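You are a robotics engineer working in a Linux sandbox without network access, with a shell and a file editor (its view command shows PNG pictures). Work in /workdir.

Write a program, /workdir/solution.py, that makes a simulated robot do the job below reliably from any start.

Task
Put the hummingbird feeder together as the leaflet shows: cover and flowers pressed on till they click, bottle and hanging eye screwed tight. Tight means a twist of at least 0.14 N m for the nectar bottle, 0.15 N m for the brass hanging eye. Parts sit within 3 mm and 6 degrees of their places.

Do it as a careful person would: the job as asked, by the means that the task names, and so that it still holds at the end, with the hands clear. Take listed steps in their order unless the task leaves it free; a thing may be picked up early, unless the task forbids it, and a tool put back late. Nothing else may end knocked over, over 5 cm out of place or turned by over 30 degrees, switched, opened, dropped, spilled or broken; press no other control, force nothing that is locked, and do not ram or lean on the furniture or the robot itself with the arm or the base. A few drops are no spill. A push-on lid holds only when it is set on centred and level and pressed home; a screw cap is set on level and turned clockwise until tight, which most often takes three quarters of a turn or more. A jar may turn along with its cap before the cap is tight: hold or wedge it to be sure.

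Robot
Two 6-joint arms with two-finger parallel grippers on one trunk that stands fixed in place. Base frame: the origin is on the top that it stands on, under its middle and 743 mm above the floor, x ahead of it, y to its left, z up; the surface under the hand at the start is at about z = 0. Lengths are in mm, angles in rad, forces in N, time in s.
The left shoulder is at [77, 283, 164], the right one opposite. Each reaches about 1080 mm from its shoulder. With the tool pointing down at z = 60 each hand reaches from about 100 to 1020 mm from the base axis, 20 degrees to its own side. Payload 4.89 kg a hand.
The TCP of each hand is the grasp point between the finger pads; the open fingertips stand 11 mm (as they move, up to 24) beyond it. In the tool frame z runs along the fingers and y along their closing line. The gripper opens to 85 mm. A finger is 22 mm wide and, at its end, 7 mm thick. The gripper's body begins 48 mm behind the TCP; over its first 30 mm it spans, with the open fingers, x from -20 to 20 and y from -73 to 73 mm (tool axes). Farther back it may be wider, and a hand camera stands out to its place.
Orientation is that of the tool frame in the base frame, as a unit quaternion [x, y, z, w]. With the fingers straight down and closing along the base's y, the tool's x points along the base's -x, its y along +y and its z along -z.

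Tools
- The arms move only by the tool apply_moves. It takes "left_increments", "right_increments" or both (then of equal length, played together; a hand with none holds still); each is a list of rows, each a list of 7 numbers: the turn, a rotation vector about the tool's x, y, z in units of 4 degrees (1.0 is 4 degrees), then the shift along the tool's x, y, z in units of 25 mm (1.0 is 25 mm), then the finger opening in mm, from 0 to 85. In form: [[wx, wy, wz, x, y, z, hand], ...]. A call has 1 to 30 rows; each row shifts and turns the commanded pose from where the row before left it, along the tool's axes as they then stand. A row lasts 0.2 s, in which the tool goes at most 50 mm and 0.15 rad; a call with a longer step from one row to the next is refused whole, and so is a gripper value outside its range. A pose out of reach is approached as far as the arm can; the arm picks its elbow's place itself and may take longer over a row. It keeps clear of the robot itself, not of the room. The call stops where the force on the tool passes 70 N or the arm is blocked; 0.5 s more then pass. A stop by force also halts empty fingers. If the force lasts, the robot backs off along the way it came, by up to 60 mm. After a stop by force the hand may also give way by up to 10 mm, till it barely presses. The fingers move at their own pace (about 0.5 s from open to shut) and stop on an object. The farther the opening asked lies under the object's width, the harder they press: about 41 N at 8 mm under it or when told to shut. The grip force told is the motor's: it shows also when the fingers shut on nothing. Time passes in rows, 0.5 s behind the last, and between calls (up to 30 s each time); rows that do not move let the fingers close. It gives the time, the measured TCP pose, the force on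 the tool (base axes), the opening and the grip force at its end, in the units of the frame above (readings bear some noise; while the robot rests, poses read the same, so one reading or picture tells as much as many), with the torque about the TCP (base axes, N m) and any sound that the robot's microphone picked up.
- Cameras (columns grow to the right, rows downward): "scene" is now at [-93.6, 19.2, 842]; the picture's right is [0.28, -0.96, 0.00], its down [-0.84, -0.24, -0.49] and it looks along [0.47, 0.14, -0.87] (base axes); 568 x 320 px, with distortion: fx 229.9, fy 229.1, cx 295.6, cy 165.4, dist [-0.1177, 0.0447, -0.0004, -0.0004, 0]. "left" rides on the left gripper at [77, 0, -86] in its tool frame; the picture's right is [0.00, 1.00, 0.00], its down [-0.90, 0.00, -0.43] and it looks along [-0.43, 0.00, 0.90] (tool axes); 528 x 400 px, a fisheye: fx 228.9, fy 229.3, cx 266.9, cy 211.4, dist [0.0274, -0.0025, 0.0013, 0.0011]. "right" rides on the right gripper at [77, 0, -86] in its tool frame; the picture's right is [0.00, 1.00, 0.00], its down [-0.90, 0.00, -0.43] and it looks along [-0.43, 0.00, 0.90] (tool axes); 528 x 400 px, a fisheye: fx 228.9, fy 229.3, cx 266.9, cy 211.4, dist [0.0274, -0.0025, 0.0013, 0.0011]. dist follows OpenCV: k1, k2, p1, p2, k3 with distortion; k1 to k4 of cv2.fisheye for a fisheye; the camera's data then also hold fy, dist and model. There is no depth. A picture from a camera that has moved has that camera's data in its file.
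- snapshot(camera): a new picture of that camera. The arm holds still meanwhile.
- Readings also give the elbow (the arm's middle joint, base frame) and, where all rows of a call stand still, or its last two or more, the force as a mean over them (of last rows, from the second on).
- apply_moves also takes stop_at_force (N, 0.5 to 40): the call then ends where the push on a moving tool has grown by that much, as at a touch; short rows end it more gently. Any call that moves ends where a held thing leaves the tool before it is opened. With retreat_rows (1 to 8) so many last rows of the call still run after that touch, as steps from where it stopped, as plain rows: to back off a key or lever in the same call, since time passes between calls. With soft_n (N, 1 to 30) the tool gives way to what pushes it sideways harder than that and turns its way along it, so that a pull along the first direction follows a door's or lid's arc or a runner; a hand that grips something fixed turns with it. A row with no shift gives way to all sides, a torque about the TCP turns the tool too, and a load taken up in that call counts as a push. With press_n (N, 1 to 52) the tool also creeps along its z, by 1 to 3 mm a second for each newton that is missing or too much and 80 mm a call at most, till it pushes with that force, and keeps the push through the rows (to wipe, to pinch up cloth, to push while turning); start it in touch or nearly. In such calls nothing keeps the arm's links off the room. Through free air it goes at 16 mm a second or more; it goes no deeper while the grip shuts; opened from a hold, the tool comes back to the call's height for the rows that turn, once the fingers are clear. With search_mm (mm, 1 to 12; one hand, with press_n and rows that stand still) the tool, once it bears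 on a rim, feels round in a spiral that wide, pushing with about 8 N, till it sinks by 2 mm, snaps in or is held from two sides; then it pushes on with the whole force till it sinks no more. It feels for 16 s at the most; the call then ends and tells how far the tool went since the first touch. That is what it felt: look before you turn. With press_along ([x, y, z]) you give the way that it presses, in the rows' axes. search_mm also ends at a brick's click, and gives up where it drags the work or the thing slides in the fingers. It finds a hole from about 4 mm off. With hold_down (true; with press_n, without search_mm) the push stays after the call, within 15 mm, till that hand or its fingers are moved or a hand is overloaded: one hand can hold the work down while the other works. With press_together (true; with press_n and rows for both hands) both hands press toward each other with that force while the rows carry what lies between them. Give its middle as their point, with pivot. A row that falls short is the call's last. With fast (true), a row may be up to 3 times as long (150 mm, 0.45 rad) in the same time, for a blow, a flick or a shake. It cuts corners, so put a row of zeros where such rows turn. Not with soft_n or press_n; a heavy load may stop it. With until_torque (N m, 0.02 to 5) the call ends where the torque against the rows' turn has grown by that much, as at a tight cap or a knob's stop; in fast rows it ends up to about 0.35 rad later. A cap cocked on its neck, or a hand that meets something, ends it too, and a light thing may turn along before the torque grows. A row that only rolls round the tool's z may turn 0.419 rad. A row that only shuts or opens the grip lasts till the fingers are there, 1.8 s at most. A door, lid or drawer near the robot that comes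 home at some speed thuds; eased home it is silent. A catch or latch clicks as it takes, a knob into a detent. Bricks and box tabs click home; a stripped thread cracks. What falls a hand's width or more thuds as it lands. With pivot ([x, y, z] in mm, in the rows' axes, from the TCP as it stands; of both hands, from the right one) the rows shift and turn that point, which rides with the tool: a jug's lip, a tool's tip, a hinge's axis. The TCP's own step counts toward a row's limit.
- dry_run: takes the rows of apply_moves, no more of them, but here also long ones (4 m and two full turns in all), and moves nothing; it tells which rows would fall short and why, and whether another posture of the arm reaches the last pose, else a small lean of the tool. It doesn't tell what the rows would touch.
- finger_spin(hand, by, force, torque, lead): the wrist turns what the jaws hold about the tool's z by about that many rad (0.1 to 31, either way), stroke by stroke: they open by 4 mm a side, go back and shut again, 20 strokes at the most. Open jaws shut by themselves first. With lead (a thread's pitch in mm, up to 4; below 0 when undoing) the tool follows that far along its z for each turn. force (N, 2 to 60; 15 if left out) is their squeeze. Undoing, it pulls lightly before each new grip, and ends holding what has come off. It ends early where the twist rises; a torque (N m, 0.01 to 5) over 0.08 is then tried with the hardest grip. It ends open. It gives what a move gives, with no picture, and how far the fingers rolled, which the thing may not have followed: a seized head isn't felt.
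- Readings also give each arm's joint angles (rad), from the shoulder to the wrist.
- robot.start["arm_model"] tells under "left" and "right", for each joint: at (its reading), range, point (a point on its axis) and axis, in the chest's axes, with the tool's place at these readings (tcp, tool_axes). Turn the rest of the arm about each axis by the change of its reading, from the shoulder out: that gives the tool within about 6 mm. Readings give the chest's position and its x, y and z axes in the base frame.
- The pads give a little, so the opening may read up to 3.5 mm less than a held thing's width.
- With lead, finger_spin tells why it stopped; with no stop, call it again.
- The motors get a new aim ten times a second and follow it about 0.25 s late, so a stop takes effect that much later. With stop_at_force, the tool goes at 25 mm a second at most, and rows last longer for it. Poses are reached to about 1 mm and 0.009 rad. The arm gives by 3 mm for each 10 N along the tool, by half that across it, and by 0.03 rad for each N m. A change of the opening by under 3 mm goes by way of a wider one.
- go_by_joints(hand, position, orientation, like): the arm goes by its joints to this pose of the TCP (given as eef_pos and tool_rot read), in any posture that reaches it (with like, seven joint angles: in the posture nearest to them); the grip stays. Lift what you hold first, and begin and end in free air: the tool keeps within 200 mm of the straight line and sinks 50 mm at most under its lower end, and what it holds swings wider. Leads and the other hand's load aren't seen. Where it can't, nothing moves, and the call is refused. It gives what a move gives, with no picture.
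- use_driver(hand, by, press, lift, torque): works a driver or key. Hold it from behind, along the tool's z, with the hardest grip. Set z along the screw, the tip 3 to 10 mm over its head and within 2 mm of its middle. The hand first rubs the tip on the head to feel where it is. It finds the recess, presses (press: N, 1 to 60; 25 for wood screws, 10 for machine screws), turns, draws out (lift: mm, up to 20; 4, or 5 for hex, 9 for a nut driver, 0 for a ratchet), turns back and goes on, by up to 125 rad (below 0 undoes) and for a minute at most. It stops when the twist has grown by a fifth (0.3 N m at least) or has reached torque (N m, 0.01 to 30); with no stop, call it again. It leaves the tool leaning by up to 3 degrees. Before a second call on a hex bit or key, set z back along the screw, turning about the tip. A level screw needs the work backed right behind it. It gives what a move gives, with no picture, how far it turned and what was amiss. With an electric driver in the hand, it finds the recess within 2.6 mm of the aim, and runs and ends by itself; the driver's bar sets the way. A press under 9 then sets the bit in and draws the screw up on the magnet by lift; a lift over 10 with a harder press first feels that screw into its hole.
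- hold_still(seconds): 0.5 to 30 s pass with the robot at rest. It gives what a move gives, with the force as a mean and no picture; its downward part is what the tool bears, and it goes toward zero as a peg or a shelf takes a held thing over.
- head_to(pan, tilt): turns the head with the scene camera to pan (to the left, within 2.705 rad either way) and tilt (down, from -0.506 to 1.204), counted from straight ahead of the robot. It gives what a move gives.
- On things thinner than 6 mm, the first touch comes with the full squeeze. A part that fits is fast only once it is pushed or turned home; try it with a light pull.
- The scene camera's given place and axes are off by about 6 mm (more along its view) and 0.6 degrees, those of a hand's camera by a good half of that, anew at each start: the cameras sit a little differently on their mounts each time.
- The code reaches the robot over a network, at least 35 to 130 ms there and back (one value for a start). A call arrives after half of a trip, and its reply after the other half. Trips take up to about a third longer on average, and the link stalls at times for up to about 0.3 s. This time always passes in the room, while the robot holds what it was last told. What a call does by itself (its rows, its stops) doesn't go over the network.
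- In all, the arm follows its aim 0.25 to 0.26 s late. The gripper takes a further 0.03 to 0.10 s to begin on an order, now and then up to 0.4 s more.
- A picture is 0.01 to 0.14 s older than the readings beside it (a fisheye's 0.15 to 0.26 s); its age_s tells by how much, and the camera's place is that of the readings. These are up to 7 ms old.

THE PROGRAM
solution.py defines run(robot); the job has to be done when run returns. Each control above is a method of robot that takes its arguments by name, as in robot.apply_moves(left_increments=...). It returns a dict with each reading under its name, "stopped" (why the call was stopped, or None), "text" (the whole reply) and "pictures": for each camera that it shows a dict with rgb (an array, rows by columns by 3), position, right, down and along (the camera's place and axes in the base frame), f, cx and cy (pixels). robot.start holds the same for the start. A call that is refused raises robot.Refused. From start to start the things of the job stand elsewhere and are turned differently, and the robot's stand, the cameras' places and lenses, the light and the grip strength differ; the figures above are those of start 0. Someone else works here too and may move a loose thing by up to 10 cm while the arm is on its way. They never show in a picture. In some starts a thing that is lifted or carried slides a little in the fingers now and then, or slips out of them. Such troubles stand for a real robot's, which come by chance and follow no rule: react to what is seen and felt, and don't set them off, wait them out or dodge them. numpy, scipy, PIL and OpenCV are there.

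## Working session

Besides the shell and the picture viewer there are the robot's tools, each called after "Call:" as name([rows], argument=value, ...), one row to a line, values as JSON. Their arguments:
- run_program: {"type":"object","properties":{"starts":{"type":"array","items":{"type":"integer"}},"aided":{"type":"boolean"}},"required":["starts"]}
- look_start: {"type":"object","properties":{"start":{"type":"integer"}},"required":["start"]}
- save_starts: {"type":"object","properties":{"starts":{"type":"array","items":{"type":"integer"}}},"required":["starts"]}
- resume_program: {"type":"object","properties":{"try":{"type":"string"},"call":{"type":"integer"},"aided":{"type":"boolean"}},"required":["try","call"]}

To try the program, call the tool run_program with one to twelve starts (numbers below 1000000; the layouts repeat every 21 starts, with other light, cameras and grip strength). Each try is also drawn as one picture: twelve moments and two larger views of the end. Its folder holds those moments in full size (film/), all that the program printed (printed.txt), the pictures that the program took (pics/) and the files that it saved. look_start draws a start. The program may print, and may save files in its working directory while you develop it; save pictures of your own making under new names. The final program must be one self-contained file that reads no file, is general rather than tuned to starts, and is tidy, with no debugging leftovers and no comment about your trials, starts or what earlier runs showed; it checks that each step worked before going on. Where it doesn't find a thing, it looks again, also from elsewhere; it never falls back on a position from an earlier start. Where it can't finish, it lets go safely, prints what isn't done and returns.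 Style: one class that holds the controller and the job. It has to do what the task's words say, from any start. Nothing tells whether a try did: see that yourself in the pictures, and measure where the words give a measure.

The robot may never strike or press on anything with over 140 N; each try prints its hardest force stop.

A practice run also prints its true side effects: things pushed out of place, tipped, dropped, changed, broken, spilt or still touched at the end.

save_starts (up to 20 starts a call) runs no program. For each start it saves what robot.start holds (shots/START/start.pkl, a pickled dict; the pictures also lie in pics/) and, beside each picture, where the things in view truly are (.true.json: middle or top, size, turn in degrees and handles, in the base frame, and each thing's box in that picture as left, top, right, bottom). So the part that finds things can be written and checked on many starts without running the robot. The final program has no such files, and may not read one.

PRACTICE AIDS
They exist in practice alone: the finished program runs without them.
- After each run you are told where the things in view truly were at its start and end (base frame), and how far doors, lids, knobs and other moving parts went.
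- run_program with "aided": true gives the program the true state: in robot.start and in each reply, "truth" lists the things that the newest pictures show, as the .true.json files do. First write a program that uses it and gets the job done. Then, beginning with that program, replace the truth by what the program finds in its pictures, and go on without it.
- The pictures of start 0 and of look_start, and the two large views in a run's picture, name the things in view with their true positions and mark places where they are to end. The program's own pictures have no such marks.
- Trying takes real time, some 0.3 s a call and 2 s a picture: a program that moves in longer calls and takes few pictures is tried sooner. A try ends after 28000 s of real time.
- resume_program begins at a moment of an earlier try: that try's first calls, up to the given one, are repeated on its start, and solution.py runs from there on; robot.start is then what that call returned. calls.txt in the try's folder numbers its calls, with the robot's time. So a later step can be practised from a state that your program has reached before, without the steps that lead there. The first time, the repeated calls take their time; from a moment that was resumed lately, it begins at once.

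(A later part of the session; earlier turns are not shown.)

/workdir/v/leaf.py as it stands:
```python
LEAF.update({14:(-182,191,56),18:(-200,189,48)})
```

```bash
cd /workdir && cat src/g4_job.py; cat x2.py x14.py dev.py sm.sh sm2.sh build.sh
```

```text
    # ------------------------------------------------------------ putting parts on

    def seats(self, kind):
        """Poses in which a part of this kind is home on the feeder as it now stands."""
        base, places, spins = self.feeder[:2][-1].pose, [np.zeros(3)], YAWS[::6] if kind == "cover" else YAWS
        if kind == "flower":
            filled = [thing.pose[:3, 3] for thing in self.feeder if thing.kind == "flower"]
            places = [hole for hole in HOLES if all(np.linalg.norm(apply(base, hole) - flower) > 25 for flower in filled)]
        elif kind in ("roof", "cup", "eye"):
            places = [apply(inverse(base) @ thing.pose, 192 * UP) for thing in self.feeder if thing.kind == "bottle"] or places
        return np.array([frame([*apply(base, place)[:2], FITS[kind][3]], turn(UP * (yaw_of(base) + spin)))
                         for place in places for spin in spins])

    def over_seat(self, part):
        return min(gap(seat, part.pose) for seat in self.seats(part.kind)) < 8

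    def bring(self, part):
        """Carries the held part to the feeder, measures both, and holds the part over its seat. Gives that seat."""
        hand, (rim, _, _, home) = part.hand, FITS[part.kind]
        aside = 45 + max(radius for radius, _ in SHAPES[part.kind]["profile"])
        for number in range(4):
            tools = self.seats(part.kind) @ inverse(part.in_hand)
            clear = self.feeder_top() + 22 - home
            rise = max(clear + ROD_SLIDE * (part.kind == "bottle"), self.feeder_top() + 0.9 * aside - tools[0, 2, 3])
            lookouts = shifted(tools, (rise + 50 * number) * UP) @ frame([-aside, 0, 0])
            room = np.minimum(self.workable(hand, tools, 0.5, part.width + 8), self.workable(hand, lookouts))
            roll = 2.6 if part.kind in PITCH else self.roll(hand) / 2
            cost = abs(self.roll(hand, tools) - roll) - 0.5 * np.minimum(room, 6)
            for k in [k for k in np.argsort(cost) if room[k] >= 0][:4]:
                if self.travel(hand, lookouts[k], [tools[k]]):
                    break
            else:
                raise RuntimeError(f"no way to the feeder with the {NAMES[part.kind]}")
            view = self.look(hand)
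            if not self.fit_held(view) or np.pi - tilt_of(part.in_hand) > (0.12 if part.kind in PITCH else 0.5):
                raise RuntimeError(f"the {NAMES[part.kind]} has turned in the fingers")
            if self.fit_feeder([view]):
                seat = self.seats(part.kind)[k]
                tool = seat @ inverse(part.in_hand)
                if gap(tool, tools[k]) < 30 and np.linalg.norm(turn_vector(tool[:3, :3] @ tools[k][:3, :3].T)) < 0.35:
                    self.move(hand, shifted(tool, clear * UP), 15.0)
                    self.carried()
                    return seat
        raise RuntimeError("the feeder is not to be seen")

    def hold_at(self, pose):
        """Brings the held part's foot over the place of this pose."""
        part = self.held
        for _ in range(3):
            error = (pose - self.carried())[:3, 3]
            if np.linalg.norm(error * [1, 1, 0.3]) < 0.45 * FITS[part.kind][2]:
                return
            self.move(part.hand, pose @ inverse(part.in_hand), 6.0, stop_at_force=4.0)

    def tap(self, part, aim, depth):
        """Lowers the held part from this pose until it touches, by this depth at most. Gives its pose then."""
        self.hold_at(aim)
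        force = 4.0 if part.kind in SNAPS else 2.5
        return self.lower(shifted(self.carried(), (aim[2, 3] - depth - part.pose[2, 3]) * UP), force, 0.8)

    def feel_in(self, part, seat):
        """Taps the held part on the likeliest spots round its seat. Tells whether it sank in, and else lifts it clear."""
        rim, sink, capture, home = FITS[part.kind]
        spots = np.stack(np.meshgrid(*[np.arange(-4, 4.1, 0.25)] * 2), -1).reshape(-1, 2)
        belief = (1 + (spots ** 2).sum(1) / 2.5) ** -3
        catches = np.exp(-(np.linalg.norm(spots[:, None] - spots, axis=-1) / capture) ** 4)
        start = rim + 5
        if part.kind == "eye":
            rim = self.tap(part, shifted(seat, [4, 0, start - home]), 10)[2, 3]
            start = rim + 2.5
        for _ in range(12):
            if part.pose[2, 3] < start:
                self.lift(start - part.pose[2, 3])
            pose = self.tap(part, shifted(seat, [*spots[np.argmax(catches @ belief)], start - home]), start - rim + sink + 2.5)
            apart = np.linalg.norm(spots - (pose - seat)[:2, 3], axis=1) / capture
            if pose[2, 3] < rim - 0.6 * sink:
                part.axis = seat[:2, 3] + np.average(spots, 0, belief / (1 + (apart / 1.4) ** 6))
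                return True
            if pose[2, 3] > rim + 8:
                break
            belief *= 1 - 0.85 * np.exp(-apart ** 4)
            rim = max(rim, pose[2, 3] - 0.3)
            start = rim + 2.5
        self.lift(max(self.feeder_top() - part.pose[2, 3], 0) + 22)
        return False

    def lined_up(self, part):
        """Whether the cover's holes lie midway between the perch's spokes. Lifts it clear if it has rolled in the fingers."""
        if part.kind != "cover" or self.clicked(part):
            return True
        trial = SimpleNamespace(kind=part.kind, pose=self.carried())
        spin_into_place([self.look(part.hand)], [trial])
        if abs(wrap(yaw_of(trial.pose) - yaw_of(self.feeder[0].pose), np.pi / 2)) < 0.045 + 0.03 * part.tries:
            return True
        part.tries += 1
        self.lift(30)
        return False

    def clicked(self, part):
        return part.kind in SNAPS and "snap" in self.sounds[part.heard:]

    def sprung(self):
        """Whether a snap joint was heard to spring open and not to take again."""
        pops = self.sounds.count("pop")
        return pops > 0 and self.sounds.count("snap") - pops < sum(thing.kind in SNAPS for thing in self.feeder)

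    def press(self, part):
        """Lowers the held part to its seat. Pushes harder each time until it clicks, if it is to click."""
        home = FITS[part.kind][3]
        for force in (4.0, 5.5, 7.0, 9.0) if part.kind in SNAPS else (2.5,):
            if self.carried()[2, 3] > home + 8:
                self.lower(shifted(part.pose, (home + 5 - part.pose[2, 3]) * UP), 2.5, 2.0)
            self.lower(shifted(part.pose, (home - 6 - part.pose[2, 3]) * UP), force, 0.5)
            if part.kind not in SNAPS or self.clicked(part) and part.pose[2, 3] < home + 2.5:
                return
            self.lift(1.0)

    def twist(self, part, angle, **options):
        """Turns the held part clockwise about the thread's axis, as far as one call can."""
        pose = self.carried()
        angles = yaw_of(pose) - np.linspace(0, angle, int(angle / 0.135) + 2)[1:31]
        poses = [frame([*part.axis, pose[2, 3]], turn(UP * each)) @ inverse(part.in_hand) for each in angles]
        self.play(part.hand, poses, **options)
        self.carried()

    def bear_down(self, part, push, angle=0.0):
        """Pushes on the held part, yielding sideways, and turns it a little by the wrist alone. Gives the torque."""
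        rows = [[0, 0, float(np.degrees(angle) / 8), 0, 0, 0, 0]] * (2 if angle else 3)
        self.call("apply_moves", **{part.hand + "_increments": rows}, press_n=push, soft_n=1.0)
        self.carried()
        return self.reading[part.hand + "_ft_torque"][2]

    def wind_back(self, part, firmly):
        """Lets go of a part that is being screwed on, turns the wrist back and takes hold again.

        The eye's ring can also be turned between fingers that stay a little apart, which does not rock the feeder.
        """
        hand, (height, depth, width) = part.hand, TWIST_GRIPS[part.kind]
        if part.grip[2] == height and not part.slack:
            self.bear_down(part, 4.0)
        back = np.pi * (self.roll(hand) < -0.7) + part.slack * firmly if part.kind == "eye" else max(2.75 - self.roll(hand), 0)
        axes, count = turn(UP * (yaw_of(self.tool(hand)) + np.pi + back)), int(back / 0.35) + 1
        part.level = np.clip(self.carried()[2, 3] - 0.5 * bool(part.slack), FITS[part.kind][3], part.level)
        part.grip, part.opening, part.slack = height * UP, 42.0, 0.0 if firmly else 0.26
        part.in_hand = inverse(frame((height - depth + fingertip(width)) * UP, fingers_down(0)))
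        self.release(part)
        self.fingers(hand, 76)
        self.call("apply_moves", **{hand + "_increments": [[0, 0, -np.degrees(back) / 4 / count, 0, 0, 0, 76]] * count})
        if not (any(self.fit_feeder([self.look(hand)]) for _ in range(2)) and self.over_seat(part)):
            raise RuntimeError(f"the feeder has shifted under the {NAMES[part.kind]}")
        part.axis = self.seats(part.kind)[0, :2, 3]
        self.settle(hand, frame([*part.axis, part.level], axes) @ inverse(part.in_hand), 0.7 if firmly else 1.2)
        if firmly:
            self.shut(hand, width)
        else:
            self.fingers(hand, width + 12, width + 6)
        part.width = self.width(hand) if firmly else width

    def screw(self, part):
        """Turns the held part, stroke by stroke until it resists and then in short steps. Tells whether it got tight.

        A push from above keeps the dish from turning along. The turning ends at once if a snap joint springs open.
        """
        hand, torques, turned = part.hand, [], 0.0
        self.square(part)
        part.level, part.slack = self.carried()[2, 3], 0.0
        while turned < 2 * np.pi * (2 + 6 / PITCH[part.kind]) and len(torques) < 30 and self.sounds.count("pop") == self.mended:
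            before = self.roll(hand)
            if before < -2.5 or torques and part.slack or part.grip[2] != TWIST_GRIPS[part.kind][0]:
                self.wind_back(part, bool(torques) or part.kind != "eye")
            elif torques:
                torques.append(self.bear_down(part, 4.0 + 0.15 * max(len(torques) - 12, 0), 0.06))
            else:
                options = dict(until_torque=0.06) if part.slack else dict(until_torque=0.08, press_n=2.5)
                self.twist(part, before + 2.75, **options)
                torques = [0.0] * bool(self.reading["stopped"] or part.slack and turned > 8 * np.pi)
            turned += max(before - self.roll(hand), 0.06)
            torque = sum(sorted(torques[-6:])[-3:]) / 3
            if torque > TIGHT:
                print(f"The {NAMES[part.kind]} holds against {torque:.2f} N m.")
                return True
            if len(torques) > 4 and np.mean(torques[-4:]) < 0.05:
                torques = []
        return False

    def poke(self, hand, spots):
        """Presses lightly with the shut fingers on one of these spots of the feeder, reaching in from the side."""
        bearings = np.arctan2(*(self.feeder[0].pose[:3, 3] - spots).T[1::-1])
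        poses = [fingertip_over(spot, bearing + aside, lean) for spot, bearing in zip(spots, bearings)
                 for lean in (0.6, 0.8, 0.95) for aside in (0.0, -0.4, 0.4)]
        pose = self.reach_over(hand, np.array(poses))
        if pose is not None:
            for force in (4.0, 7.0):
                if self.sprung():
                    self.move(hand, shifted(pose, -15 * UP), 0.6, stop_at_force=force)
                    self.move(hand, shifted(self.tool(hand), 4 * UP))
            self.back_off(hand)

    def snap_back(self, hand):
        """Presses on the cover, and then on each flower, until a joint that has sprung open clicks again."""
        self.calibrate(hand)
        self.view_feeder(hand, 40, 200 + self.feeder_top() / 3, 0.8, 0.0)
        between = apply(self.feeder[1].pose, HOLES @ turn(UP * np.pi / 4))
        for spots in [between] + [apply(thing.pose, [15.5 * UP]) for thing in self.feeder if thing.kind == "flower"]:
            if self.sprung():
                self.poke(hand, spots)
        self.fingers(hand, 42)

    def mend(self, anyway=False):
        """Presses home again what has sprung open since the last time."""
        for hand in ("right", "left"):
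            if self.sprung() and (anyway or self.sounds.count("pop") > self.mended):
                print("A snap joint has sprung open. Pressing it home again.")
                self.attempt(2, self.snap_back, hand)
        self.mended = self.sounds.count("pop")

    def inspect(self, part):
        """Looks at a part that was put on and measures how high it sits. Tells whether it is on the feeder."""
        home, left_at = FITS[part.kind][3], part.pose[2, 3]
        nearest = min(self.seats(part.kind), key=lambda seat: gap(seat, part.pose))
        part.pose = frame(nearest[:3, 3], turn(UP * yaw_of(part.pose)))
        self.feeder.append(part)
        for roll in (self.roll(part.hand) / 2, 2.0, -2.0):
            views = self.view_feeder(part.hand, middle_of(part.kind, part.pose)[2], 170 + extent(part.kind)[1], 0.8, roll)
            trials = []
            for above in {0, 3, max(round(left_at - home), 0)}:
                trial = SimpleNamespace(kind=part.kind, pose=shifted(part.pose, above * UP))
                agreement = fit_edges(views, [([trial], frame(trial.pose[:3, 3]), [0.2, 0.2, 3, 0, 0, 0])], self.others(part))
                trials.append((agreement * (self.shows(trial, views[0]) > 0.2), trial.pose[2, 3]))
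            if max(trials)[0] > 0.3:
                part.pose[2, 3] = max(trials)[1]
                return True
        self.feeder.remove(part)
        part.pose = frame(part.pose[:3, 3] * [1, 1, 0])
        return False

    def grip_again(self, part):
        """Takes hold of a part that is on the feeder but not yet home."""
        choice = self.best_grasp(part, [part.hand])
        if choice:
            self.fingers(part.hand, choice[2])
        if not (choice and self.travel(part.hand, choice[1] @ frame(-HOVER * UP)) and self.fit_feeder([self.look(part.hand)])):
            raise RuntimeError(f"no way back to the {NAMES[part.kind]}")
        self.grip(part, *(self.best_grasp(part, [part.hand]) or choice))
        self.feeder.remove(part)
        part.axis = part.pose[:2, 3]

    def mount(self, kind):
        """Puts one part on the feeder, makes it fast, and checks by ear and by sight that it is home."""
        self.mend()
        part, fresh = self.feeder[-1], self.feeder[-1].fast
        if fresh:
            part = self.fetch(kind)
            part.heard = len(self.sounds)
            part.seated = any(self.feel_in(part, self.bring(part)) and self.lined_up(part) for _ in range(3))
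            if not part.seated:
                raise RuntimeError(f"the {NAMES[kind]} does not go in")
        else:
            self.grip_again(part)
        if kind in PITCH:
            taken = self.screw(part)
        else:
            self.press(part)
            taken = kind not in SNAPS or self.clicked(part)
        leeway = 2.0 if not self.clicked(part) else 5.0 if part.pose[2, 3] < FITS[kind][3] + 2.5 else 3.0
        part.opening = part.width + 8 if kind == "flower" else part.opening
        self.let_go()
< truncated lines 269-273 >
...e yet")
        if not taken:
            print(f"The {NAMES[kind]} looks home, but was not heard to click.")
        part.pose[2, 3] = FITS[kind][3]

    def free_hand(self, anywhere):
        """Sets down what is held, on a free spot or else right where it is. A part that is in its seat stays there."""
        if self.held and not self.held.seated:
            if not anywhere:
                over_feeder = gap(self.carried(), self.feeder[0].pose) < 60
                self.lift(max(self.feeder_top() + 20 - self.held.pose[2, 3], 0) * over_feeder)
                return self.put_down()
            self.lower(shifted(self.held.pose, -(self.held.pose[2, 3] + 20) * UP), 3.0, 4.0)
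        part, self.held, self.dropped = self.held or self.dropped, None, None
        if part:
            self.release(part)
            self.back_off(part.hand)
            if not ((part.seated or self.over_seat(part)) and self.inspect(part)):
                part.pose = frame(part.pose[:3, 3] * [1, 1, 0])

    def recover(self):
        """Leaves the hands empty and free after a step that went wrong."""
        for number in range(5):
            try:
                return self.free_hand(anywhere=number > 2)
            except self.troubles as trouble:
                print(f"While setting a part down: {trouble}")

    def attempt(self, times, step, *arguments):
        """Tries a step until it works. Tells whether it did."""
        for _ in range(times):
            try:
                step(*arguments)
                return True
            except self.troubles as trouble:
                print(f"Trying again: {trouble}")
                self.recover()
        return False

    def assemble(self):
        if not self.attempt(2, self.survey):
            raise RuntimeError("no part is on, as the table could not be looked over")
        for number, kind in enumerate(ORDER):
            for later in ORDER[number + 1:] if kind == "bottle" else ():
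                self.attempt(3, self.set_out, later)
            if not self.attempt(8, self.mount, kind):
                raise RuntimeError("still to go on: " + ", ".join(NAMES[kind] for kind in ORDER[number:]))
        self.mend(anyway=True)
        if self.sprung():
            raise RuntimeError("all parts are on, but a snap joint has sprung open")

    def run(self):
        try:
            self.assemble()
            print("The feeder is put together.")
        except self.troubles as trouble:
            print(f"Not done: {trouble}")
        for hand in HANDS:
            self.attempt(2, self.park, hand)


def run(robot):
    FeederJob(robot).run()


import pickle,time,traceback
np.set_printoptions(precision=1,suppress=True,linewidth=200)
SAVE=True;CAP=1500;MAXTROUBLE=7
def f1(v): return '('+' '.join(f'{x:.1f}' for x in np.ravel(v))+')'
class Stop(Exception):pass
LOG=open('log.txt','w');_print=print;TROUBLE=[]
def print(*a):
    _print(*a);_print(*a,file=LOG,flush=True);TROUBLE.append(a)
    if len(TROUBLE)>MAXTROUBLE:raise Stop()
class Dev(FeederJob):
    n=0;truth=[];calls=0;t0=time.time()
    def log(self,*a): _print(f"{self.reading['t']:.0f}s r{time.time()-self.t0:.0f} c{self.calls} p{self.n}",*a,file=LOG,flush=True)
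    def call(self,control,**kw):
        self.calls+=1
        if self.reading['t']>CAP or time.time()-self.t0>3600:raise Stop()
        super().call(control,**kw)
        h=re.findall(r"heard: (.*)", self.reading["text"])
        if h:self.log('HEARD',h)
        for l in self.reading['text'].split('\n'):
            if re.search('leant|short|slid|touch|brush',l) and 'as much as' not in l:self.log('NOTE',l[:160])
        if self.reading['stopped'] and 'as much as' not in self.reading['stopped'] and 'until_torque' not in kw:self.log('STOP',self.reading['stopped'][:150])
    def look(self,c):
        self.calls+=1
        r=self.robot.snapshot(camera=c);self.n+=1;self.truth=r.get('truth') or []
        v=self.view_of(c,r['pictures'][c]);v['n']=self.n
        if SAVE:pickle.dump({'pic':r['pictures'][c],'last':{k:v for k,v in self.reading.items() if k!='pictures'},'truth':self.truth,'corr':self.correction[c],'hand':c,'corrs':dict(self.correction),'cal':set(self.calibrated),
          'things':[(t.kind,t.pose,t in self.feeder,t is self.held) for t in self.things],'in_hand':self.held.in_hand if self.held else None},open(f'{self.n:03d}.pkl','wb'))
        return v
    def err(self,t):
        T=[x for x in self.truth if x['name'].endswith(t.kind)]
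        if not T:return ''
        m=t.pose[:3,3] if t.kind=='leaflet' else middle_of(t.kind,t.pose);x=min(T,key=lambda x:np.linalg.norm(m-x['centre']))
        return f"err{f1(m-x['centre'])} t{x['tilt']}"+(f" dyaw{np.degrees(wrap(yaw_of(t.pose)-np.radians(x['yaw']),np.pi/2)):.0f}" if t.kind in('cover','dish','eye') else '')
    def survey(self):
        super().survey();self.log('SURVEY',self.missing(),' '.join(f"{t.kind[:3]}({t.pose[0,3]:.0f},{t.pose[1,3]:.0f}"+(f" y{np.degrees(yaw_of(t.pose)):.0f})" if t.kind=='leaflet' else ')') for t in self.things))
    def recognise(self,part,views,reach=150.):
        b=part.pose;r=super().recognise(part,views,reach)
        self.log(' rec',part.kind,len(views),r,f1(part.pose[:3,3]),f'tilt{np.degrees(tilt_of(part.pose)):.0f} moved{gap(b,part.pose):.1f}',self.err(part));return r
    def fit_feeder(self,views):
        b=self.feeder[0].pose;r=super().fit_feeder(views)
        self.log(' feeder',r,f1(self.feeder[0].pose[:2,3]),f'moved{gap(b,self.feeder[0].pose):.1f}',self.err(self.feeder[:2][-1]),*[f'rod{f1(apply(t.pose,192*UP)[:2])}' for t in self.feeder if t.kind=='bottle']);return r
    def in_reach(self,hand,poses):
        self.calls+=1;r=self.robot.dry_run(**self.rows(hand,self.tool(hand),poses))['text']
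        if 'fall short' in r:self.log('DRY',r[:250])
        return 'fall short' not in r
    def calibrate(self,hand):
        if hand not in self.calibrated:
            super().calibrate(hand);C=self.correction[hand];self.log('CAL',hand,f1(C[:3,3]),f1(np.degrees(turn_vector(C[:3,:3]))*10),self.err(self.feeder[0]))
    def grip(self,part,hand,grasp,opening,width):
        self.grips=getattr(self,'grips',0)+1
        if self.grips>24:raise Stop()
        super().grip(part,hand,grasp,opening,width)
        self.log('GRIP',part.kind,hand,f'w{self.width(hand)} lean{np.degrees(np.pi-tilt_of(grasp)):.0f} roll{self.roll(hand):.1f}',f1(apply(part.in_hand,part.grip)))
    def fit_held(self,view):
        p=self.held;b=p.in_hand;r=super().fit_held(view)
        self.log(' held',p.kind,'shift',f1(apply(p.in_hand,p.grip)-apply(b,p.grip)),'deg',f1(np.degrees(turn_vector(p.in_hand[:3,:3]@b[:3,:3].T))),self.err(p));return r
    def lower(self,pose,force,step):
        r=super().lower(pose,force,step);h=self.held.hand
        self.log('  low',f'f{force}',f1(r[:3,3]),'stop' if self.reading['stopped'] else '',f1(self.reading[h+'_wrist_force']));return r
    def feel_in(self,part,seat):
        self.log('FEEL',part.kind,f1(seat[:3,3]));return super().feel_in(part,seat)
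    def twist(self,part,angle,**kw):
        super().twist(part,angle,**kw);r=self.reading[part.hand+'_ft_torque'][2]
        self.log('  tw',f'{angle:.2f} roll{self.roll(part.hand):.2f} T{r:.2f}',f1(part.pose[:3,3]),f1(self.reading[part.hand+'_wrist_force']),'stop' if self.reading['stopped'] else '')
    def bear_down(self,part,push,angle=0.):
        r=super().bear_down(part,push,angle)
        self.log("  tw",f"{angle:.2f} roll{self.roll(part.hand):.2f} T{r:.2f}",f1(part.pose[:3,3]),f1(self.reading[part.hand+'_wrist_force']));return r
    def drag(self,part):
        b=part.pose;super().drag(part);self.log('NOTE drag',part.kind,f1(b[:3,3]),f1(part.pose[:3,3]))
    def wind_back(self,part,firmly):
        super().wind_back(part,firmly);self.log('  wb',f'w{part.width} roll{self.roll(part.hand):.2f}',f1(self.carried()[:3,3]),f1(self.reading[part.hand+'_wrist_force']),f"T{self.reading[part.hand+'_ft_torque'][2]:.2f}")
    def poke(self,hand,spots):
        super().poke(hand,spots);self.log('NOTE poke',hand,len(spots),self.sprung())
    def put_down(self):
        p=self.held;super().put_down();self.log('PUT',p.kind,f1(p.pose[:3,3]),f'tilt{np.degrees(tilt_of(p.pose)):.0f}')
    def inspect(self,part):
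        r=super().inspect(part);self.log('INSPECT',part.kind,r,f'{part.pose[2,3]-FITS[part.kind][3]:.1f}',self.err(part),[(x['name'].split()[-1],x['yaw']) for x in self.truth if x['name'].split()[-1] in('dish','cover')]);return r
def run(robot):
    try:Dev(robot).run()
    except Stop:_print('capped')
    except Exception:_print(traceback.format_exc()[-1500:])

class Dev2(Dev):
    def in_reach(self,hand,poses):
        r=super().in_reach(hand,poses);o=OTHER[hand];g=poses[-1]
        b=self.tool(o)[:3,3]-self.shoulder[o]
        if not r or self.room_from_other(hand,poses,self.tool(o)).min()<10:
            self.log('NOTE reach',r,hand,f1(g[:3,3]),'z',f1(g[:3,2]*10),'x',f1(g[:3,0]*10),f'bear{np.arctan2(b[1],b[0]):.2f}',f1(self.room_from_other(hand,poses,self.tool(o))))
        return r
    def mount(self,kind):
        if kind=='cup':raise Stop()
        super().mount(kind)
def run(robot):
    try:Dev2(robot).run()
    except Stop:_print('capped')
    except Exception:_print(traceback.format_exc()[-1500:])
import pickle,json,glob,os,sys,time
open('/workdir/v/all.py','w').write(''.join(open(f).read() for f in sorted(glob.glob('/workdir/src/*.py'))));exec(compile(open('/workdir/v/all.py').read(),'/workdir/v/all.py','exec'))
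np.set_printoptions(precision=2,suppress=True,linewidth=170)
HEIGHT=dict(dish=30,cover=27,flower=21,bottle=192,roof=35,cup=28,eye=45,block=20,leaflet=265)
def truth_things(ts):
    out=[]
    for t in ts:
        k=t['name'].split()[-1]
        c=np.array(t['centre'],float)
        z=c[2]-HEIGHT[k]/2
        out.append(dict(kind=k,pose=frame([c[0],c[1],0 if abs(z)<.8 else z],turn(UP*np.radians(t['yaw']))),tilt=t['tilt'],centre=c))
    return out
JOB=FeederJob(SimpleNamespace(Refused=KeyError,start=pickle.load(open('/workdir/shots/0/start.pkl','rb'))))
def view_from(pic,last,hand,corr=np.eye(4)):
    JOB.reading=last;JOB.correction[hand]=corr;return JOB.view_of(hand,pic)
def draw(v,things,im=None,sc=1):
    im=cv2.resize(bgr(v),None,fx=sc,fy=sc,interpolation=cv2.INTER_CUBIC) if im is None else im
    for k,p in things:
        if k=='leaflet':P=wire(np.array([[-210,-96,0],[210,-96,0],[210,44,265],[-210,44,265],[-210,-96,0.]]),10)[0]
        elif k=='block':P=solids(k)[0][1]
        else:
            P=edges_of(k,apply(inverse(p),v['pose'][:3,3]))[0];P=P[~hidden(apply(p,P),v['pose'][:3,3],[SimpleNamespace(kind=k,pose=p)])]
        for q in (project(v,apply(p,P))+.5)*sc-.5:
            if abs(q).max()<1e4:cv2.circle(im,tuple(np.round(q).astype(int)),0 if sc<3 else 1,(255,255,0),-1)
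    return im
def load(f,corr=np.eye(4)):
    d=pickle.load(open(f,'rb'));p=d['pic']
    hand=min(HANDS,key=lambda h:np.linalg.norm(np.subtract(d['last'][h+'_eef_pos'],p['position']))) if len(p['dist'])==4 else 'scene'
    v=view_from(p,d['last'],hand,corr);v['truth']=truth_things(d['truth'] or []);v['file']=f
    return v
def start_views(s):
    st=pickle.load(open(f'/workdir/shots/{s}/start.pkl','rb'));th={}
    for c in ['scene','left','right']:
        for t in json.load(open(f'/workdir/shots/{s}/pics/000_{c}.true.json'))['things']: th[(t['name'],tuple(t['centre']))]=t
    return [view_from(st['pictures'][c],st,c) for c in ['scene','left','right']],truth_things(th.values())
def bgr(v): return np.clip(v['rgb'][:,:,::-1],0,255).astype(np.uint8)
def grid(ims,cols,out='/workdir/v/a.png'):
    h=max(i.shape[0] for i in ims);w=max(i.shape[1] for i in ims);rows=(len(ims)+cols-1)//cols
    M=np.zeros((h*rows,w*cols,3),np.uint8)
    for k,i in enumerate(ims):
        r,c=divmod(k,cols);M[r*h:r*h+i.shape[0],c*w:c*w+i.shape[1]]=i
    cv2.imwrite(out,M)
def restore(run,*ns):
    """JOB as it was at the last of these pictures; gives the views"""
    d0=glob.glob(f'/workdir/runs/{run}*')[0] if not os.path.isdir(run) else run;V=[]
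    for n in ns:
        d=pickle.load(open(f'{d0}/{n:03d}.pkl','rb'));JOB.things=[];JOB.feeder=[];JOB.held=None
        for k,p,f,h in d['things']:
            JOB.add(k,p);t=JOB.things[-1]
            if f:JOB.feeder.append(t)
            if h:JOB.held=t;t.in_hand=d['in_hand'];t.hand=d['hand'];t.width=d['last'][d['hand']+'_opening'];t.grip=GRIPS[k][0][0]*UP
        JOB.feeder.sort(key=lambda t:(('dish',)+ORDER).index(t.kind))
        v=view_from(d['pic'],d['last'],d['hand'],d['corr']);v['truth']=truth_things(d['truth']);V.append(v)
    return V
def nearest(kind,xy): return min(JOB.of_kind(kind),key=lambda t:np.linalg.norm(t.pose[:2,3]-xy))
def crop(v,things,at,half=100,sc=4):
    c=(project(v,np.array(at,float))*sc).astype(int);im=cv2.copyMakeBorder(draw(v,things,sc=sc),half,half,half,half,0)
    return im[c[1]:c[1]+2*half,c[0]:c[0]+2*half]
#!/bin/bash
# sm.sh NNN: compact summary of the dev logs of a run_program call
for d in /workdir/runs/$1*; do echo "== $d"; python3 - $d <<'P'
import sys,re
out=[];taps=0;T=[]
for l in open(sys.argv[1]+'/log.txt'):
    l=l.rstrip();m=re.match(r'(\d+)s r\d+ c\d+ p(\d+) +(.*)',l)
    if not m:out.append('  !! '+l);continue
    t,p,s=m.groups();w=s.split()
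    if w[0]=='low':taps+=1
    elif w[0]=='tw' and w[1]=='0.06':T.append(w[3][2:]+'/'+re.findall(r'([-\d.]+)\)',s)[-1])
    elif w[0]=='GRIP':out.append(f'{t}s p{p} {w[1]} {w[2][0]} {w[3]} {w[4]}');taps=0
    elif w[0]=='held':out[-1]+=' held'+re.sub(r'held \w+ shift ','',s).replace(' deg ','')
    elif w[0]=='PUT':out[-1]+=' '+s
    elif w[0]=='HEARD':out[-1]+=' '+w[1]
    elif w[0]=='INSPECT':out[-1]+=f' lows{taps} {" ".join(T)} -> {w[2]} {w[3]} @{t}';T=[]
    elif w[0] in('NOTE','STOP','DRY'):out.append(f'  {t}s p{p} '+s[:130])
    elif w[0]=='SURVEY':out.append(f'{t}s p{p} '+s[:s.index(']')+1])
    elif w[0]=='CAL':out.append(f'{t}s p{p} '+s)
    elif w[0] in('rec','feeder'):
        mv=float(re.search(r'moved([\d.]+)',s).group(1));e=re.search(r'err\((.*?)\)',s)
        if mv>15 or 'False' in s or (e and max(abs(float(x)) for x in e.group(1).split()[:2])>3.5):out.append(f'  {t}s p{p} '+s[:110])
print('\n'.join(out))
P
done
#!/bin/bash
# sm2.sh NNN: only what is unusual
./sm.sh $1 | python3 -c "
import sys,re
for l in sys.stdin:
    l=l.rstrip()
    if re.match(r'\d+s p\d+ (SURVEY \[\]|CAL)',l) or re.match(r'  \d+s p\d+ feeder True .*moved\d\.',l) or 'put together' in l:continue
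    m=re.match(r'\d+s p\d+ (flower|cover|roof|cup) .* lows(\d+) +-> True (\S+)',l)
    if m and int(m.group(2))<7 and abs(float(m.group(3)))<2 and 'pop' not in l:continue
    l=re.sub(r' held\(([^)]*)\)\(([^)]*)\) err\(([^)]*)\)',lambda m:m.group(0) if max(abs(float(x)) for g in m.groups() for x in g.split())>2.5 else '',l)
    print(re.sub(r'/[-\d.]+','',l)[:260] if l[0]!='=' else l[17:])
"
#!/bin/bash
# build.sh [tail.py]: solution.py from src (+ a development tail)
cd /workdir; cat src/*.py > solution.py; for t in "$@"; do cat $t >> solution.py; done
```

```bash
cd /workdir && cat src/g2_seeing.py; cat fake.py; ls; ls runs 2>/dev/null | tail -30
```

```text
    # ------------------------------------------------------------ seeing

    def look(self, camera):
        return self.view_of(camera, self.robot.snapshot(camera=camera)["pictures"][camera])

    def view_of(self, camera, picture):
        arms = [self.capsules(hand, self.tool(hand))[:7 if hand == camera else None] for hand in HANDS]
        pole = np.linspace([0, 0, 100, 20], [-140, 0, 745, 20], 30)
        robot = np.vstack([link_balls(np.vstack([MAST[:2], *arms])), pole])
        gripper = () if camera == "scene" else (camera, self.tool(camera), min(self.width(camera), 85))
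        return develop(make_view(picture, self.correction[camera], robot, *gripper))

    def look_at(self, hand, target, distance, slant, roll):
        """A list with one picture of a point, from the side that leaves the wrist nearest to this roll, or with none."""
        others = [other for other in self.things if np.linalg.norm(other.pose[:2, 3] - target[:2]) > 15]
        for farther, flatter in ((0, 1), (50, 1), (50, 0.7), (140, 1), (140, 0.6), (260, 0.7)):
            poses = view_poses(target, distance + farther, slant * flatter)
            poses = poses[self.workable(hand, poses) >= 0]
            blocked = [hidden(target, (pose @ CAMERA)[:3, 3], others, slack=7.0) for pose in poses]
            for pose in poses[np.argsort(abs(self.roll(hand, poses) - roll) + 2.5 * np.array(blocked))[:6:3]]:
                if self.travel(hand, pose):
                    return [self.look(hand)]
        return []

    def roll(self, hand, poses=None):
        return roll_of(self.shoulder[hand], SIDE[hand], self.tool(hand) if poses is None else poses)

    def others(self, thing):
        return [other for other in self.things if other is not thing]

    def loose(self, kind):
        return [thing for thing in self.of_kind(kind) if thing not in self.feeder]

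    def missing(self):
        return [kind for kind in ("dish", *dict.fromkeys(ORDER)) if len(self.of_kind(kind)) < max(ORDER.count(kind), 1)]

    def add(self, kind, pose):
        self.things.append(SimpleNamespace(name=next(self.names), kind=kind, pose=pose, tries=0, fast=kind == "dish",
                                           heard=0, spots=[], shunned={hand: [] for hand in HANDS}))

    def floor_at(self, place):
        """Height of what a small thing would lie on at this place."""
        for thing in self.of_kind("block") + [thing for thing in self.feeder if thing.kind == "cover"]:
            top = 20.0 if thing.kind == "block" else 34.0
            if distance_to(thing.kind, apply(inverse(thing.pose), [*place[:2], top - 2])) < 0:
                return top
        return 0.0

    def finds(self, kind, views, others, tilts, wanted=lambda place: True):
        """Likely poses of a thing, on the table or on other things, that no other thing takes up, as (score, pose)."""
        found, radius = [], SHAPES[kind]["blob"][2]
        for tilt, floor in itertools.product(tilts, (0.0, 20.0, 34.0) if radius < 30 else (0.0,)):
            found += candidates(kind, views, others, tilt, floor,
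                                lambda place: wanted(place) and (radius > 30 or self.floor_at(place) == floor))
        return [(score, pose) for score, pose in found if score > 0.3 and self.vacant(kind, pose, others)]

    def vacant(self, kind, pose, others):
        patch, radius = patch_of(kind, pose), SHAPES[kind]["blob"][2]
        return all(distance_to(other.kind, apply(inverse(other.pose), patch)) > min(0.25 * radius, 8)
                   and (other.kind != kind or gap(frame(patch), frame(patch_of(kind, other.pose))) > 1.5 * radius)
                   for other in others)

    def identify(self, views, tipped):
        """Finds everything but the feeder anew in these views: the large things first, and the clearest of them first."""
        self.things = self.feeder + self.of_kind("leaflet") * bool(self.feeder)
        for kinds in (("dish", "cover", "roof", "block"), ("bottle", "cup", "flower", "eye")):
            found = [(score, kind, pose) for kind in kinds if kind in self.missing() + ["block"]
                     for score, pose in self.finds(kind, views, self.things, (0.0, *SHAPES[kind].get("tipped", ()) * tipped))]
            for _, kind, pose in sorted(found, key=lambda entry: -entry[0]):
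                if len(self.of_kind(kind)) < max(ORDER.count(kind), 1) and self.vacant(kind, pose, self.things):
                    self.add(kind, pose)
            if not self.of_kind("leaflet"):
                score, pose = find_leaflet(views, np.array([np.zeros(3)] + [thing.pose[:3, 3] for thing in self.things]))
                if score > 0.25:
                    self.add("leaflet", pose)

    def survey(self):
        """Looks over the table with all three cameras, from further places as long as a part is missing."""
        for hand in HANDS:
            self.park(hand)
        views = []
        for pan in (1.5, -1.3, 0.2):
            self.call("head_to", pan=pan, tilt=1.2)
            views.append(self.look("scene"))
        for swing, height in ((0.0, 365), (1.3, 340), (-1.3, 340)):
            tipped = bool(self.feeder or swing)
            for hand, lookouts in LOOKOUTS.items():
                for x, y, yaw in lookouts:
                    pose = frame([x, y, height], fingers_down(yaw + swing, -0.2))
                    if self.workable(hand, pose[None])[0] >= 0 and self.travel(hand, pose):
                        views.append(self.look(hand))
                self.identify(views, tipped)
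            self.feeder = self.feeder or self.of_kind("dish")
            for hand in LOOKOUTS if self.feeder else ():
                needed = hand not in self.calibrated and (hand == "right" or self.missing())
                if needed and self.attempt(1, self.calibrate, hand):
                    for view in views:
                        view["pose"] = view["given"] @ self.correction[view["hand"] or "scene"]
                    self.identify(views, tipped)
            if not self.missing():
                break
        if not self.feeder:
            raise RuntimeError("the nectar dish was not found")

    def shows(self, thing, view):
        return likeness([window(view, thing.kind, thing.pose)], thing.kind, thing.pose)

    def refine(self, thing, views, others):
        """Fits a loose thing to the edges in the views. Gives the share of its edges that agrees."""
        patch = patch_of(thing.kind, thing.pose)
        raised = float(self.floor_at(patch) > 0 and thing.kind != "block")
        spins = thing.kind in ("eye", "block") or 0.3 < tilt_of(thing.pose) < 3
        spread = [3, 3, 6 * raised, 0.03 * raised, 0.03 * raised, 0.2 * spins]
        agreement = fit_edges(views, [([thing], frame(patch), spread)], others, reaches=(8, 5, 3, 2, 1.5)[1 - int(raised):])
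        if thing.kind == "cover":
            spin_into_place(views, [thing])
            agreement = fit_edges(views, [([thing], frame(patch), [1, 1, 0, 0, 0, 0.03])], others, reaches=(2, 1.5))
        return agreement

    def recognise(self, part, views, reach=150.0):
        """Finds a loose part within reach of its last place, and how it lies. Tells whether it is there."""
        last, others, trials = patch_of(part.kind, part.pose), self.others(part), []
        tilts, reach = (0.0, *SHAPES[part.kind].get("tipped", ())), reach + SHAPES[part.kind]["blob"][2]
        found = self.finds(part.kind, views, others, tilts, lambda place: np.linalg.norm((place - last)[:2]) < reach)
        still = [self.shows(part, view) for view in views]
        if len(views) > 1 and min(still) > 0.33:
            found.append((0.85 * np.mean(still), part.pose))
        found = [(score - np.linalg.norm((patch_of(part.kind, pose) - last)[:2]) / 1000
                  - (0.03 + 0.05 * (len(views) < 2)) * (tilt_of(pose) > 0.3), pose) for score, pose in found]
        for score, pose in sorted(found, key=lambda entry: -entry[0])[:4]:
            trial = SimpleNamespace(kind=part.kind, pose=pose)
            trials.append((score + 0.4 * self.refine(trial, views, others), trial.pose))
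        merit, pose = max(trials, key=lambda entry: entry[0], default=(0, None))
        if merit > 0.5:
            part.pose = pose
        return merit > 0.5

    def fit_feeder(self, views):
        """Measures where the feeder stands, also if it was moved. Tells whether it was seen."""
        before, marker = [thing.pose for thing in self.feeder], self.feeder[0]
        for thing in self.feeder:
            marker = thing if thing.kind in ("cover", "roof") else marker

        def fit_from(jump):
            for thing, pose in zip(self.feeder, before):
                thing.pose = shifted(pose, jump)
            pivot, copies = frame(self.feeder[0].pose[:3, 3]), [dict(view) for view in views]
            slack = [0, 0, 6 * (views[0]["hand"] not in self.calibrated), 0, 0, 0]
            fit_edges(copies, [(self.feeder, pivot, [3, 3, 0, 0, 0, 0])], self.things, slack, (7, 4, 2.5))
            if marker.kind != "roof" or gap(views[0]["pose"], marker.pose) > 110:
                spin_into_place(copies, self.feeder)
            return fit_edges(copies, [(self.feeder, pivot, [1, 1, 0, 0, 0, 0.03])], self.things, slack, (2, 1.5))

        if fit_from(0) < 0.5:
            for thing, pose in zip(self.feeder, before):
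                thing.pose = pose
            found = candidates(marker.kind, views, self.of_kind("leaflet"), floor=marker.pose[2, 3],
                               wanted=lambda place: np.linalg.norm(place[:2] - marker.pose[:2, 3]) < 160)
            jumps = [np.zeros(3)] + [(pose - marker.pose)[:3, 3] * [1, 1, 0] for score, pose in found[:2] if score > 0.15]
            if fit_from(max(jumps, key=fit_from)) < 0.33:
                for thing, pose in zip(self.feeder, before):
                    thing.pose = pose
                return False
        stack = [thing for thing in self.feeder if thing.kind in ("bottle", "roof", "cup", "eye") and thing.fast]
        if stack:
            fit_edges(views, [(stack, frame(stack[0].pose[:3, 3]), [0.3, 0.3, 0, 0.006, 0.006, 0])], self.things,
                      reaches=(3, 2, 1.5))
        return True

    def feeder_top(self):
        return max(apply(thing.pose, 2 * extent(thing.kind)[0])[2] for thing in self.feeder)

    def view_feeder(self, hand, height, distance, slant, roll):
        """Looks at the feeder at this height and measures it; from farther off and other sides if it does not show."""
        for farther, aside in ((0, 0), (120, 1.5), (0, -1.5), (200, 3)):
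            target = self.feeder[0].pose[:3, 3] + height * UP
            views = self.look_at(hand, target, distance + farther, slant, wrap(roll + aside))
            if views and self.fit_feeder(views) and np.linalg.norm(self.feeder[0].pose[:2, 3] - target[:2]) < 40:
                return views
        raise RuntimeError("the feeder is not to be seen")

    def calibrate(self, hand):
        """Finds how a hand's camera sits on its mount, from views all round the feeder."""
        if hand in self.calibrated:
            return
        views, side, height = [], np.sign(self.roll(hand)) or 1.0, min(self.feeder_top() / 2, 60)
        for distance, slant, roll in ((200, 0.45, 2.4), (270, 0.75, 0.8), (200, 0.45, -0.8), (230, 0.6, -2.4)):
            before = self.feeder[0].pose
            view = self.view_feeder(hand, height, distance + 2 * (height - 15), slant, side * roll)
            views = views * (gap(before, self.feeder[0].pose) < 20) + view
        groups = [(self.feeder, frame(self.feeder[0].pose[:3, 3]), [5, 5, 0, 0, 0, 0.05])]
        for thing in self.loose("cover") + self.loose("roof"):
            groups.append(([thing], frame(thing.pose[:3, 3]), [5, 5, 0, 0, 0, 0]))
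        agreement = fit_edges(views, groups, self.things, [4, 4, 4, 0.007, 0.007, 0.007], (9, 7, 5, 3, 2, 1.5, 1.5))
        if agreement < 0.35 or len(views) < 3:
            raise RuntimeError(f"the {hand} camera could not be calibrated")
        self.correction[hand] = inverse(views[0]["given"]) @ views[0]["pose"]
        self.calibrated.add(hand)
# kinematic stand-in: planning only.  fake.py starts...
exec(open('/workdir/dev.py').read())
import traceback
LEAF={5:(621,471,-92),13:(630,440,-92),14:(-140,170,45),15:(-199,92,54),18:(-150,120,45)}
exec(open('/workdir/v/leaf.py').read()) if os.path.exists('/workdir/v/leaf.py') else 0
def layout(s):
    th={}
    for ss in (s%21,s%21+21):
      for f in glob.glob(f'/workdir/shots/{ss}/pics/*.true.json'):
        for t in json.load(open(f))['things']: th[(t['name'],tuple(np.round(np.array(t['centre'][:2])/12)))]=t
    out=[]
    for t in truth_things(th.values()):
        if t['tilt']>10:
            tl=min(SHAPES[t['kind']]['tipped'],key=lambda a:abs(a-np.radians(t['tilt'])));t['pose']=resting(t['kind'],t['centre'],tl,yaw_of(t['pose'])+1.7)
        if all(gap(p,t['pose'])>9 or k!=t['kind'] for k,p in out):out.append((t['kind'],t['pose']))
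    if s%21==4 and 'block' not in dict(out):out.append(('block',frame([205,-165,0],turn(UP*-np.pi/2))))
    if 'leaflet' not in dict(out):x,y,a=LEAF[s%21];out.append(('leaflet',frame([x,y,0],turn(UP*np.radians(a)))))
    return out
class R:
    class Refused(Exception):pass
    def dry_run(self,**k):return {'text':'ok'}
class Fake(FeederJob):
    def __init__(self,s):
        r=R();r.start=pickle.load(open(f'/workdir/shots/{s%21}/start.pkl','rb'));super().__init__(r)
        self.T={h:FeederJob.tool(self,h) for h in HANDS};self.W=dict.fromkeys(HANDS,85.);self.L=layout(s);self.t=0;self.out=[];self.reading={'stopped':None};self.minroom=99;self.rng=np.random.default_rng(s);self.intrude=s>=42
    def tool(self,h):return self.T[h]
    def width(self,h):return self.W[h]
    def call(self,c,**k):self.t+=1
    def play(self,h,poses,**o):
        self.T[h]=poses[-1];self.t+=.2*len(poses)+.6*(1+len(poses)//30);return False
    def fingers(self,h,*o):self.W[h]=self.command[h]=o[-1];self.t+=1
    def shut(self,h,w):self.W[h]=w;self.command[h]=0;self.t+=2
    def look(self,c):return dict(hand=c if c!='scene' else None,tool=self.T.get(c),given=np.eye(4))
    def identify(self,views,tipped):
        if not self.things:
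            for k,p in self.L:self.add(k,p)
    def shows(self,*a):return 1
    def refine(self,*a):return 1
    def recognise(self,*a):return True
    def fit_feeder(self,v):return True
    def fit_held(self,v):return True
    def lined_up(self,p):return True
    def calibrate(self,hand):
        if hand in self.calibrated:return
        side,height=np.sign(self.roll(hand)) or 1.0,min(self.feeder_top()/2,60)
        for distance, slant, roll in ((200, 0.45, 2.4), (270, 0.75, 0.8), (200, 0.45, -0.8), (230, 0.6, -2.4)):self.view_feeder(hand,height,distance+2*(height-15),slant,side*roll)
        self.calibrated.add(hand)
    def grip(self,part,hand,grasp,*a):
        super().grip(part,hand,grasp,*a);l=np.degrees(np.pi-tilt_of(grasp));self.out.append(part.kind[:2]+hand[0].upper()+(f'{l:.0f}' if l>1 else ''))
    def lower(self,pose,force,step):
        return super().lower(shifted(pose,12*UP),force,step)
    def put_down(self):
        p=self.held;super().put_down();tl=tilt_of(p.pose)
        if tl>.3:p.pose=resting(p.kind,patch_of(p.kind,p.pose),min(SHAPES[p.kind]['tipped'],key=lambda a:abs(a-tl)),np.arctan2(p.pose[1,2],p.pose[0,2]))
        else:self.out.append(f'h{p.pose[2,3]:.0f}');p.pose[2,3]=0
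        self.out.append(f'>({p.pose[0,3]:.0f},{p.pose[1,3]:.0f})')
    def feel_in(self,part,seat):self.T[part.hand]=seat@inverse(part.in_hand);self.carried();self.t+=12;return True
    def press(self,part):self.sounds+=['snap']*(part.kind in SNAPS)
    def screw(self,part):
        h=part.hand;rolls=np.linspace(-2.8,2.8,12);height,depth,width=TWIST_GRIPS[part.kind]
        pos=part.pose[:3,3]+(height-depth+fingertip(width))*UP
        P=poses_with_roll(self.shoulder[h],SIDE[h],np.tile(pos,(12,1)),np.tile(-UP,(12,1)),rolls)
        part.in_hand=inverse(P[0])@part.pose;self.T[h]=P[0]
        r=min(self.room_for_arm(h,P,hand_balls(42)).min(),self.room_from_other(h,P,self.T[OTHER[h]]).min())
        if r<0:self.out.append(f'!SCREWROOM{r:.0f}')
        self.t+=50 if part.kind=='bottle' else 100;return True
    def inspect(self,part):
        self.feeder.append(part);part.pose=min(self.seats(part.kind),key=lambda q:gap(q,part.pose)) if part.kind=='cover' else part.pose
        self.view_feeder(part.hand,middle_of(part.kind,part.pose)[2],170+extent(part.kind)[1],0.8,self.roll(part.hand)/2);return True
    def poke(self,hand,spots):
        self.pk=None;super().poke(hand,spots);self.out.append(f'P{hand[0]}{len(spots)}:{self.pk}')
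    def move(self,hand,pose,step=20.,**o):
        if step==.6:self.pk=round(np.degrees(np.pi-tilt_of(pose)));self.need-=1;self.sounds+=['snap']*(self.need<=0)
        return super().move(hand,pose,step,**o)
    def mend(self,anyway=False):
        if os.environ.get('POP') and self.feeder[-1].kind in('eye',):self.sounds.append('pop');self.need=int(os.environ['POP'])
        super().mend(anyway)
    def mount(self,kind):
        if os.environ.get('LIE')==kind and not getattr(self,'lied',0):
            self.lied=1;t=self.loose(kind)[0]
            for _ in range(300):
                q=resting(kind,t.pose[:3,3]+heading(self.rng.uniform(0,7))*self.rng.uniform(0,40+_/2),SHAPES[kind]['tipped'][0],self.rng.uniform(0,7))
                P=apply(q,np.vstack([c for _,c in solids(kind)]))
                if min(distance_to(o.kind,apply(inverse(o.pose),P)).min() for o in self.others(t))>2 and np.hypot(*P[:,:2].T).min()>55:t.pose=q;self.out.append(f'~lie({q[0,3]:.0f},{q[1,3]:.0f})');break
        if self.intrude and self.rng.random()<.35:
            t=self.loose(kind)[0] if self.rng.random()<.8 or len(self.feeder)>1 else self.feeder[0]
            for _ in range(50):
                q=shifted(t.pose,heading(self.rng.uniform(0,7))*self.rng.uniform(40,100));r=np.max(np.array(SHAPES[t.kind].get('bulk',SHAPES[t.kind]['profile']))[:,0])
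                if min(distance_to(o.kind,apply(inverse(o.pose),q[:3,3]+12*UP)) for o in self.others(t))>r+8 and np.hypot(*q[:2,3])>r+55 and min(np.hypot(*(q[:3,3]-self.shoulder[h])[:2]) for h in HANDS)>r+85:
                    t.pose=q;self.out.append(f'~{t.kind[:2]}({q[0,3]:.0f},{q[1,3]:.0f})');break
        super().mount(kind)
_print=print
def print(*a):
    if 'put together' not in a[0]:J.out.append('['+a[0].replace('Trying again: ','')+']')
    if time.time()-t0>200:raise TimeoutError
if __name__=='__main__':
  for s in map(int,sys.argv[1:]):
    J=Fake(s);t0=time.time()
    try:J.run()
    except TimeoutError:J.out.append('TIMEOUT')
    except Exception:J.out.append(traceback.format_exc()[-600:])
    _print(s,f't{J.t:.0f} cpu{time.time()-t0:.0f}',' '.join(J.out),flush=True)
build.sh
col.py
dev.py
drytest.py
e1.py
e10.py
e11.py
e12.py
e13.py
e14.py
e15.py
e2.py
e3.py
e4.py
e5.py
e6.py
e7.py
e8.py
e9.py
ed.py
fake.py
lib.py
meas.py
mont.py
pics
pr.sh
rect.py
runs
shots
show.py
sm.sh
sm2.sh
solution.py
src
start0
t1.py
t10.py
t11.py
t12.py
t13.py
t14.py
t15.py
t16.py
t17.py
t18.py
t19.py
t2.py
t20.py
t21.py
t22.py
t23.py
t24.py
t25.py
t26.py
t27.py
t28.py
t29.py
t3.py
t30.py
t31.py
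t32.py
t33.py
t34.py
t35.py
t36.py
t37.py
t38.py
t39.py
t4.py
t40.py
t41.py
t42.py
t43.py
t44.py
t45.py
t46.py
t47.py
t5.py
t50.py
t51.py
t52.py
t53.py
t54.py
t55.py
t6.py
t7.py
t8.py
t9.py
tab.py
v
x1.py
x10.py
x11.py
x12.py
x13.py
x14.py
x2.py
x3.py
x4.py
x5.py
x6.py
x7.py
x8.py
x9.py
047_start3
047_start60
047_start72
047_start89
048_start200
048_start201
048_start202
048_start203
048_start204
048_start205
048_start206
048_start207
048_start208
048_start209
048_start210
048_start211
049_start212
049_start213
049_start214
049_start215
049_start216
049_start217
049_start218
049_start219
049_start220
049_start5002
049_start70004
049_start900001
050_start214
050_start215
```

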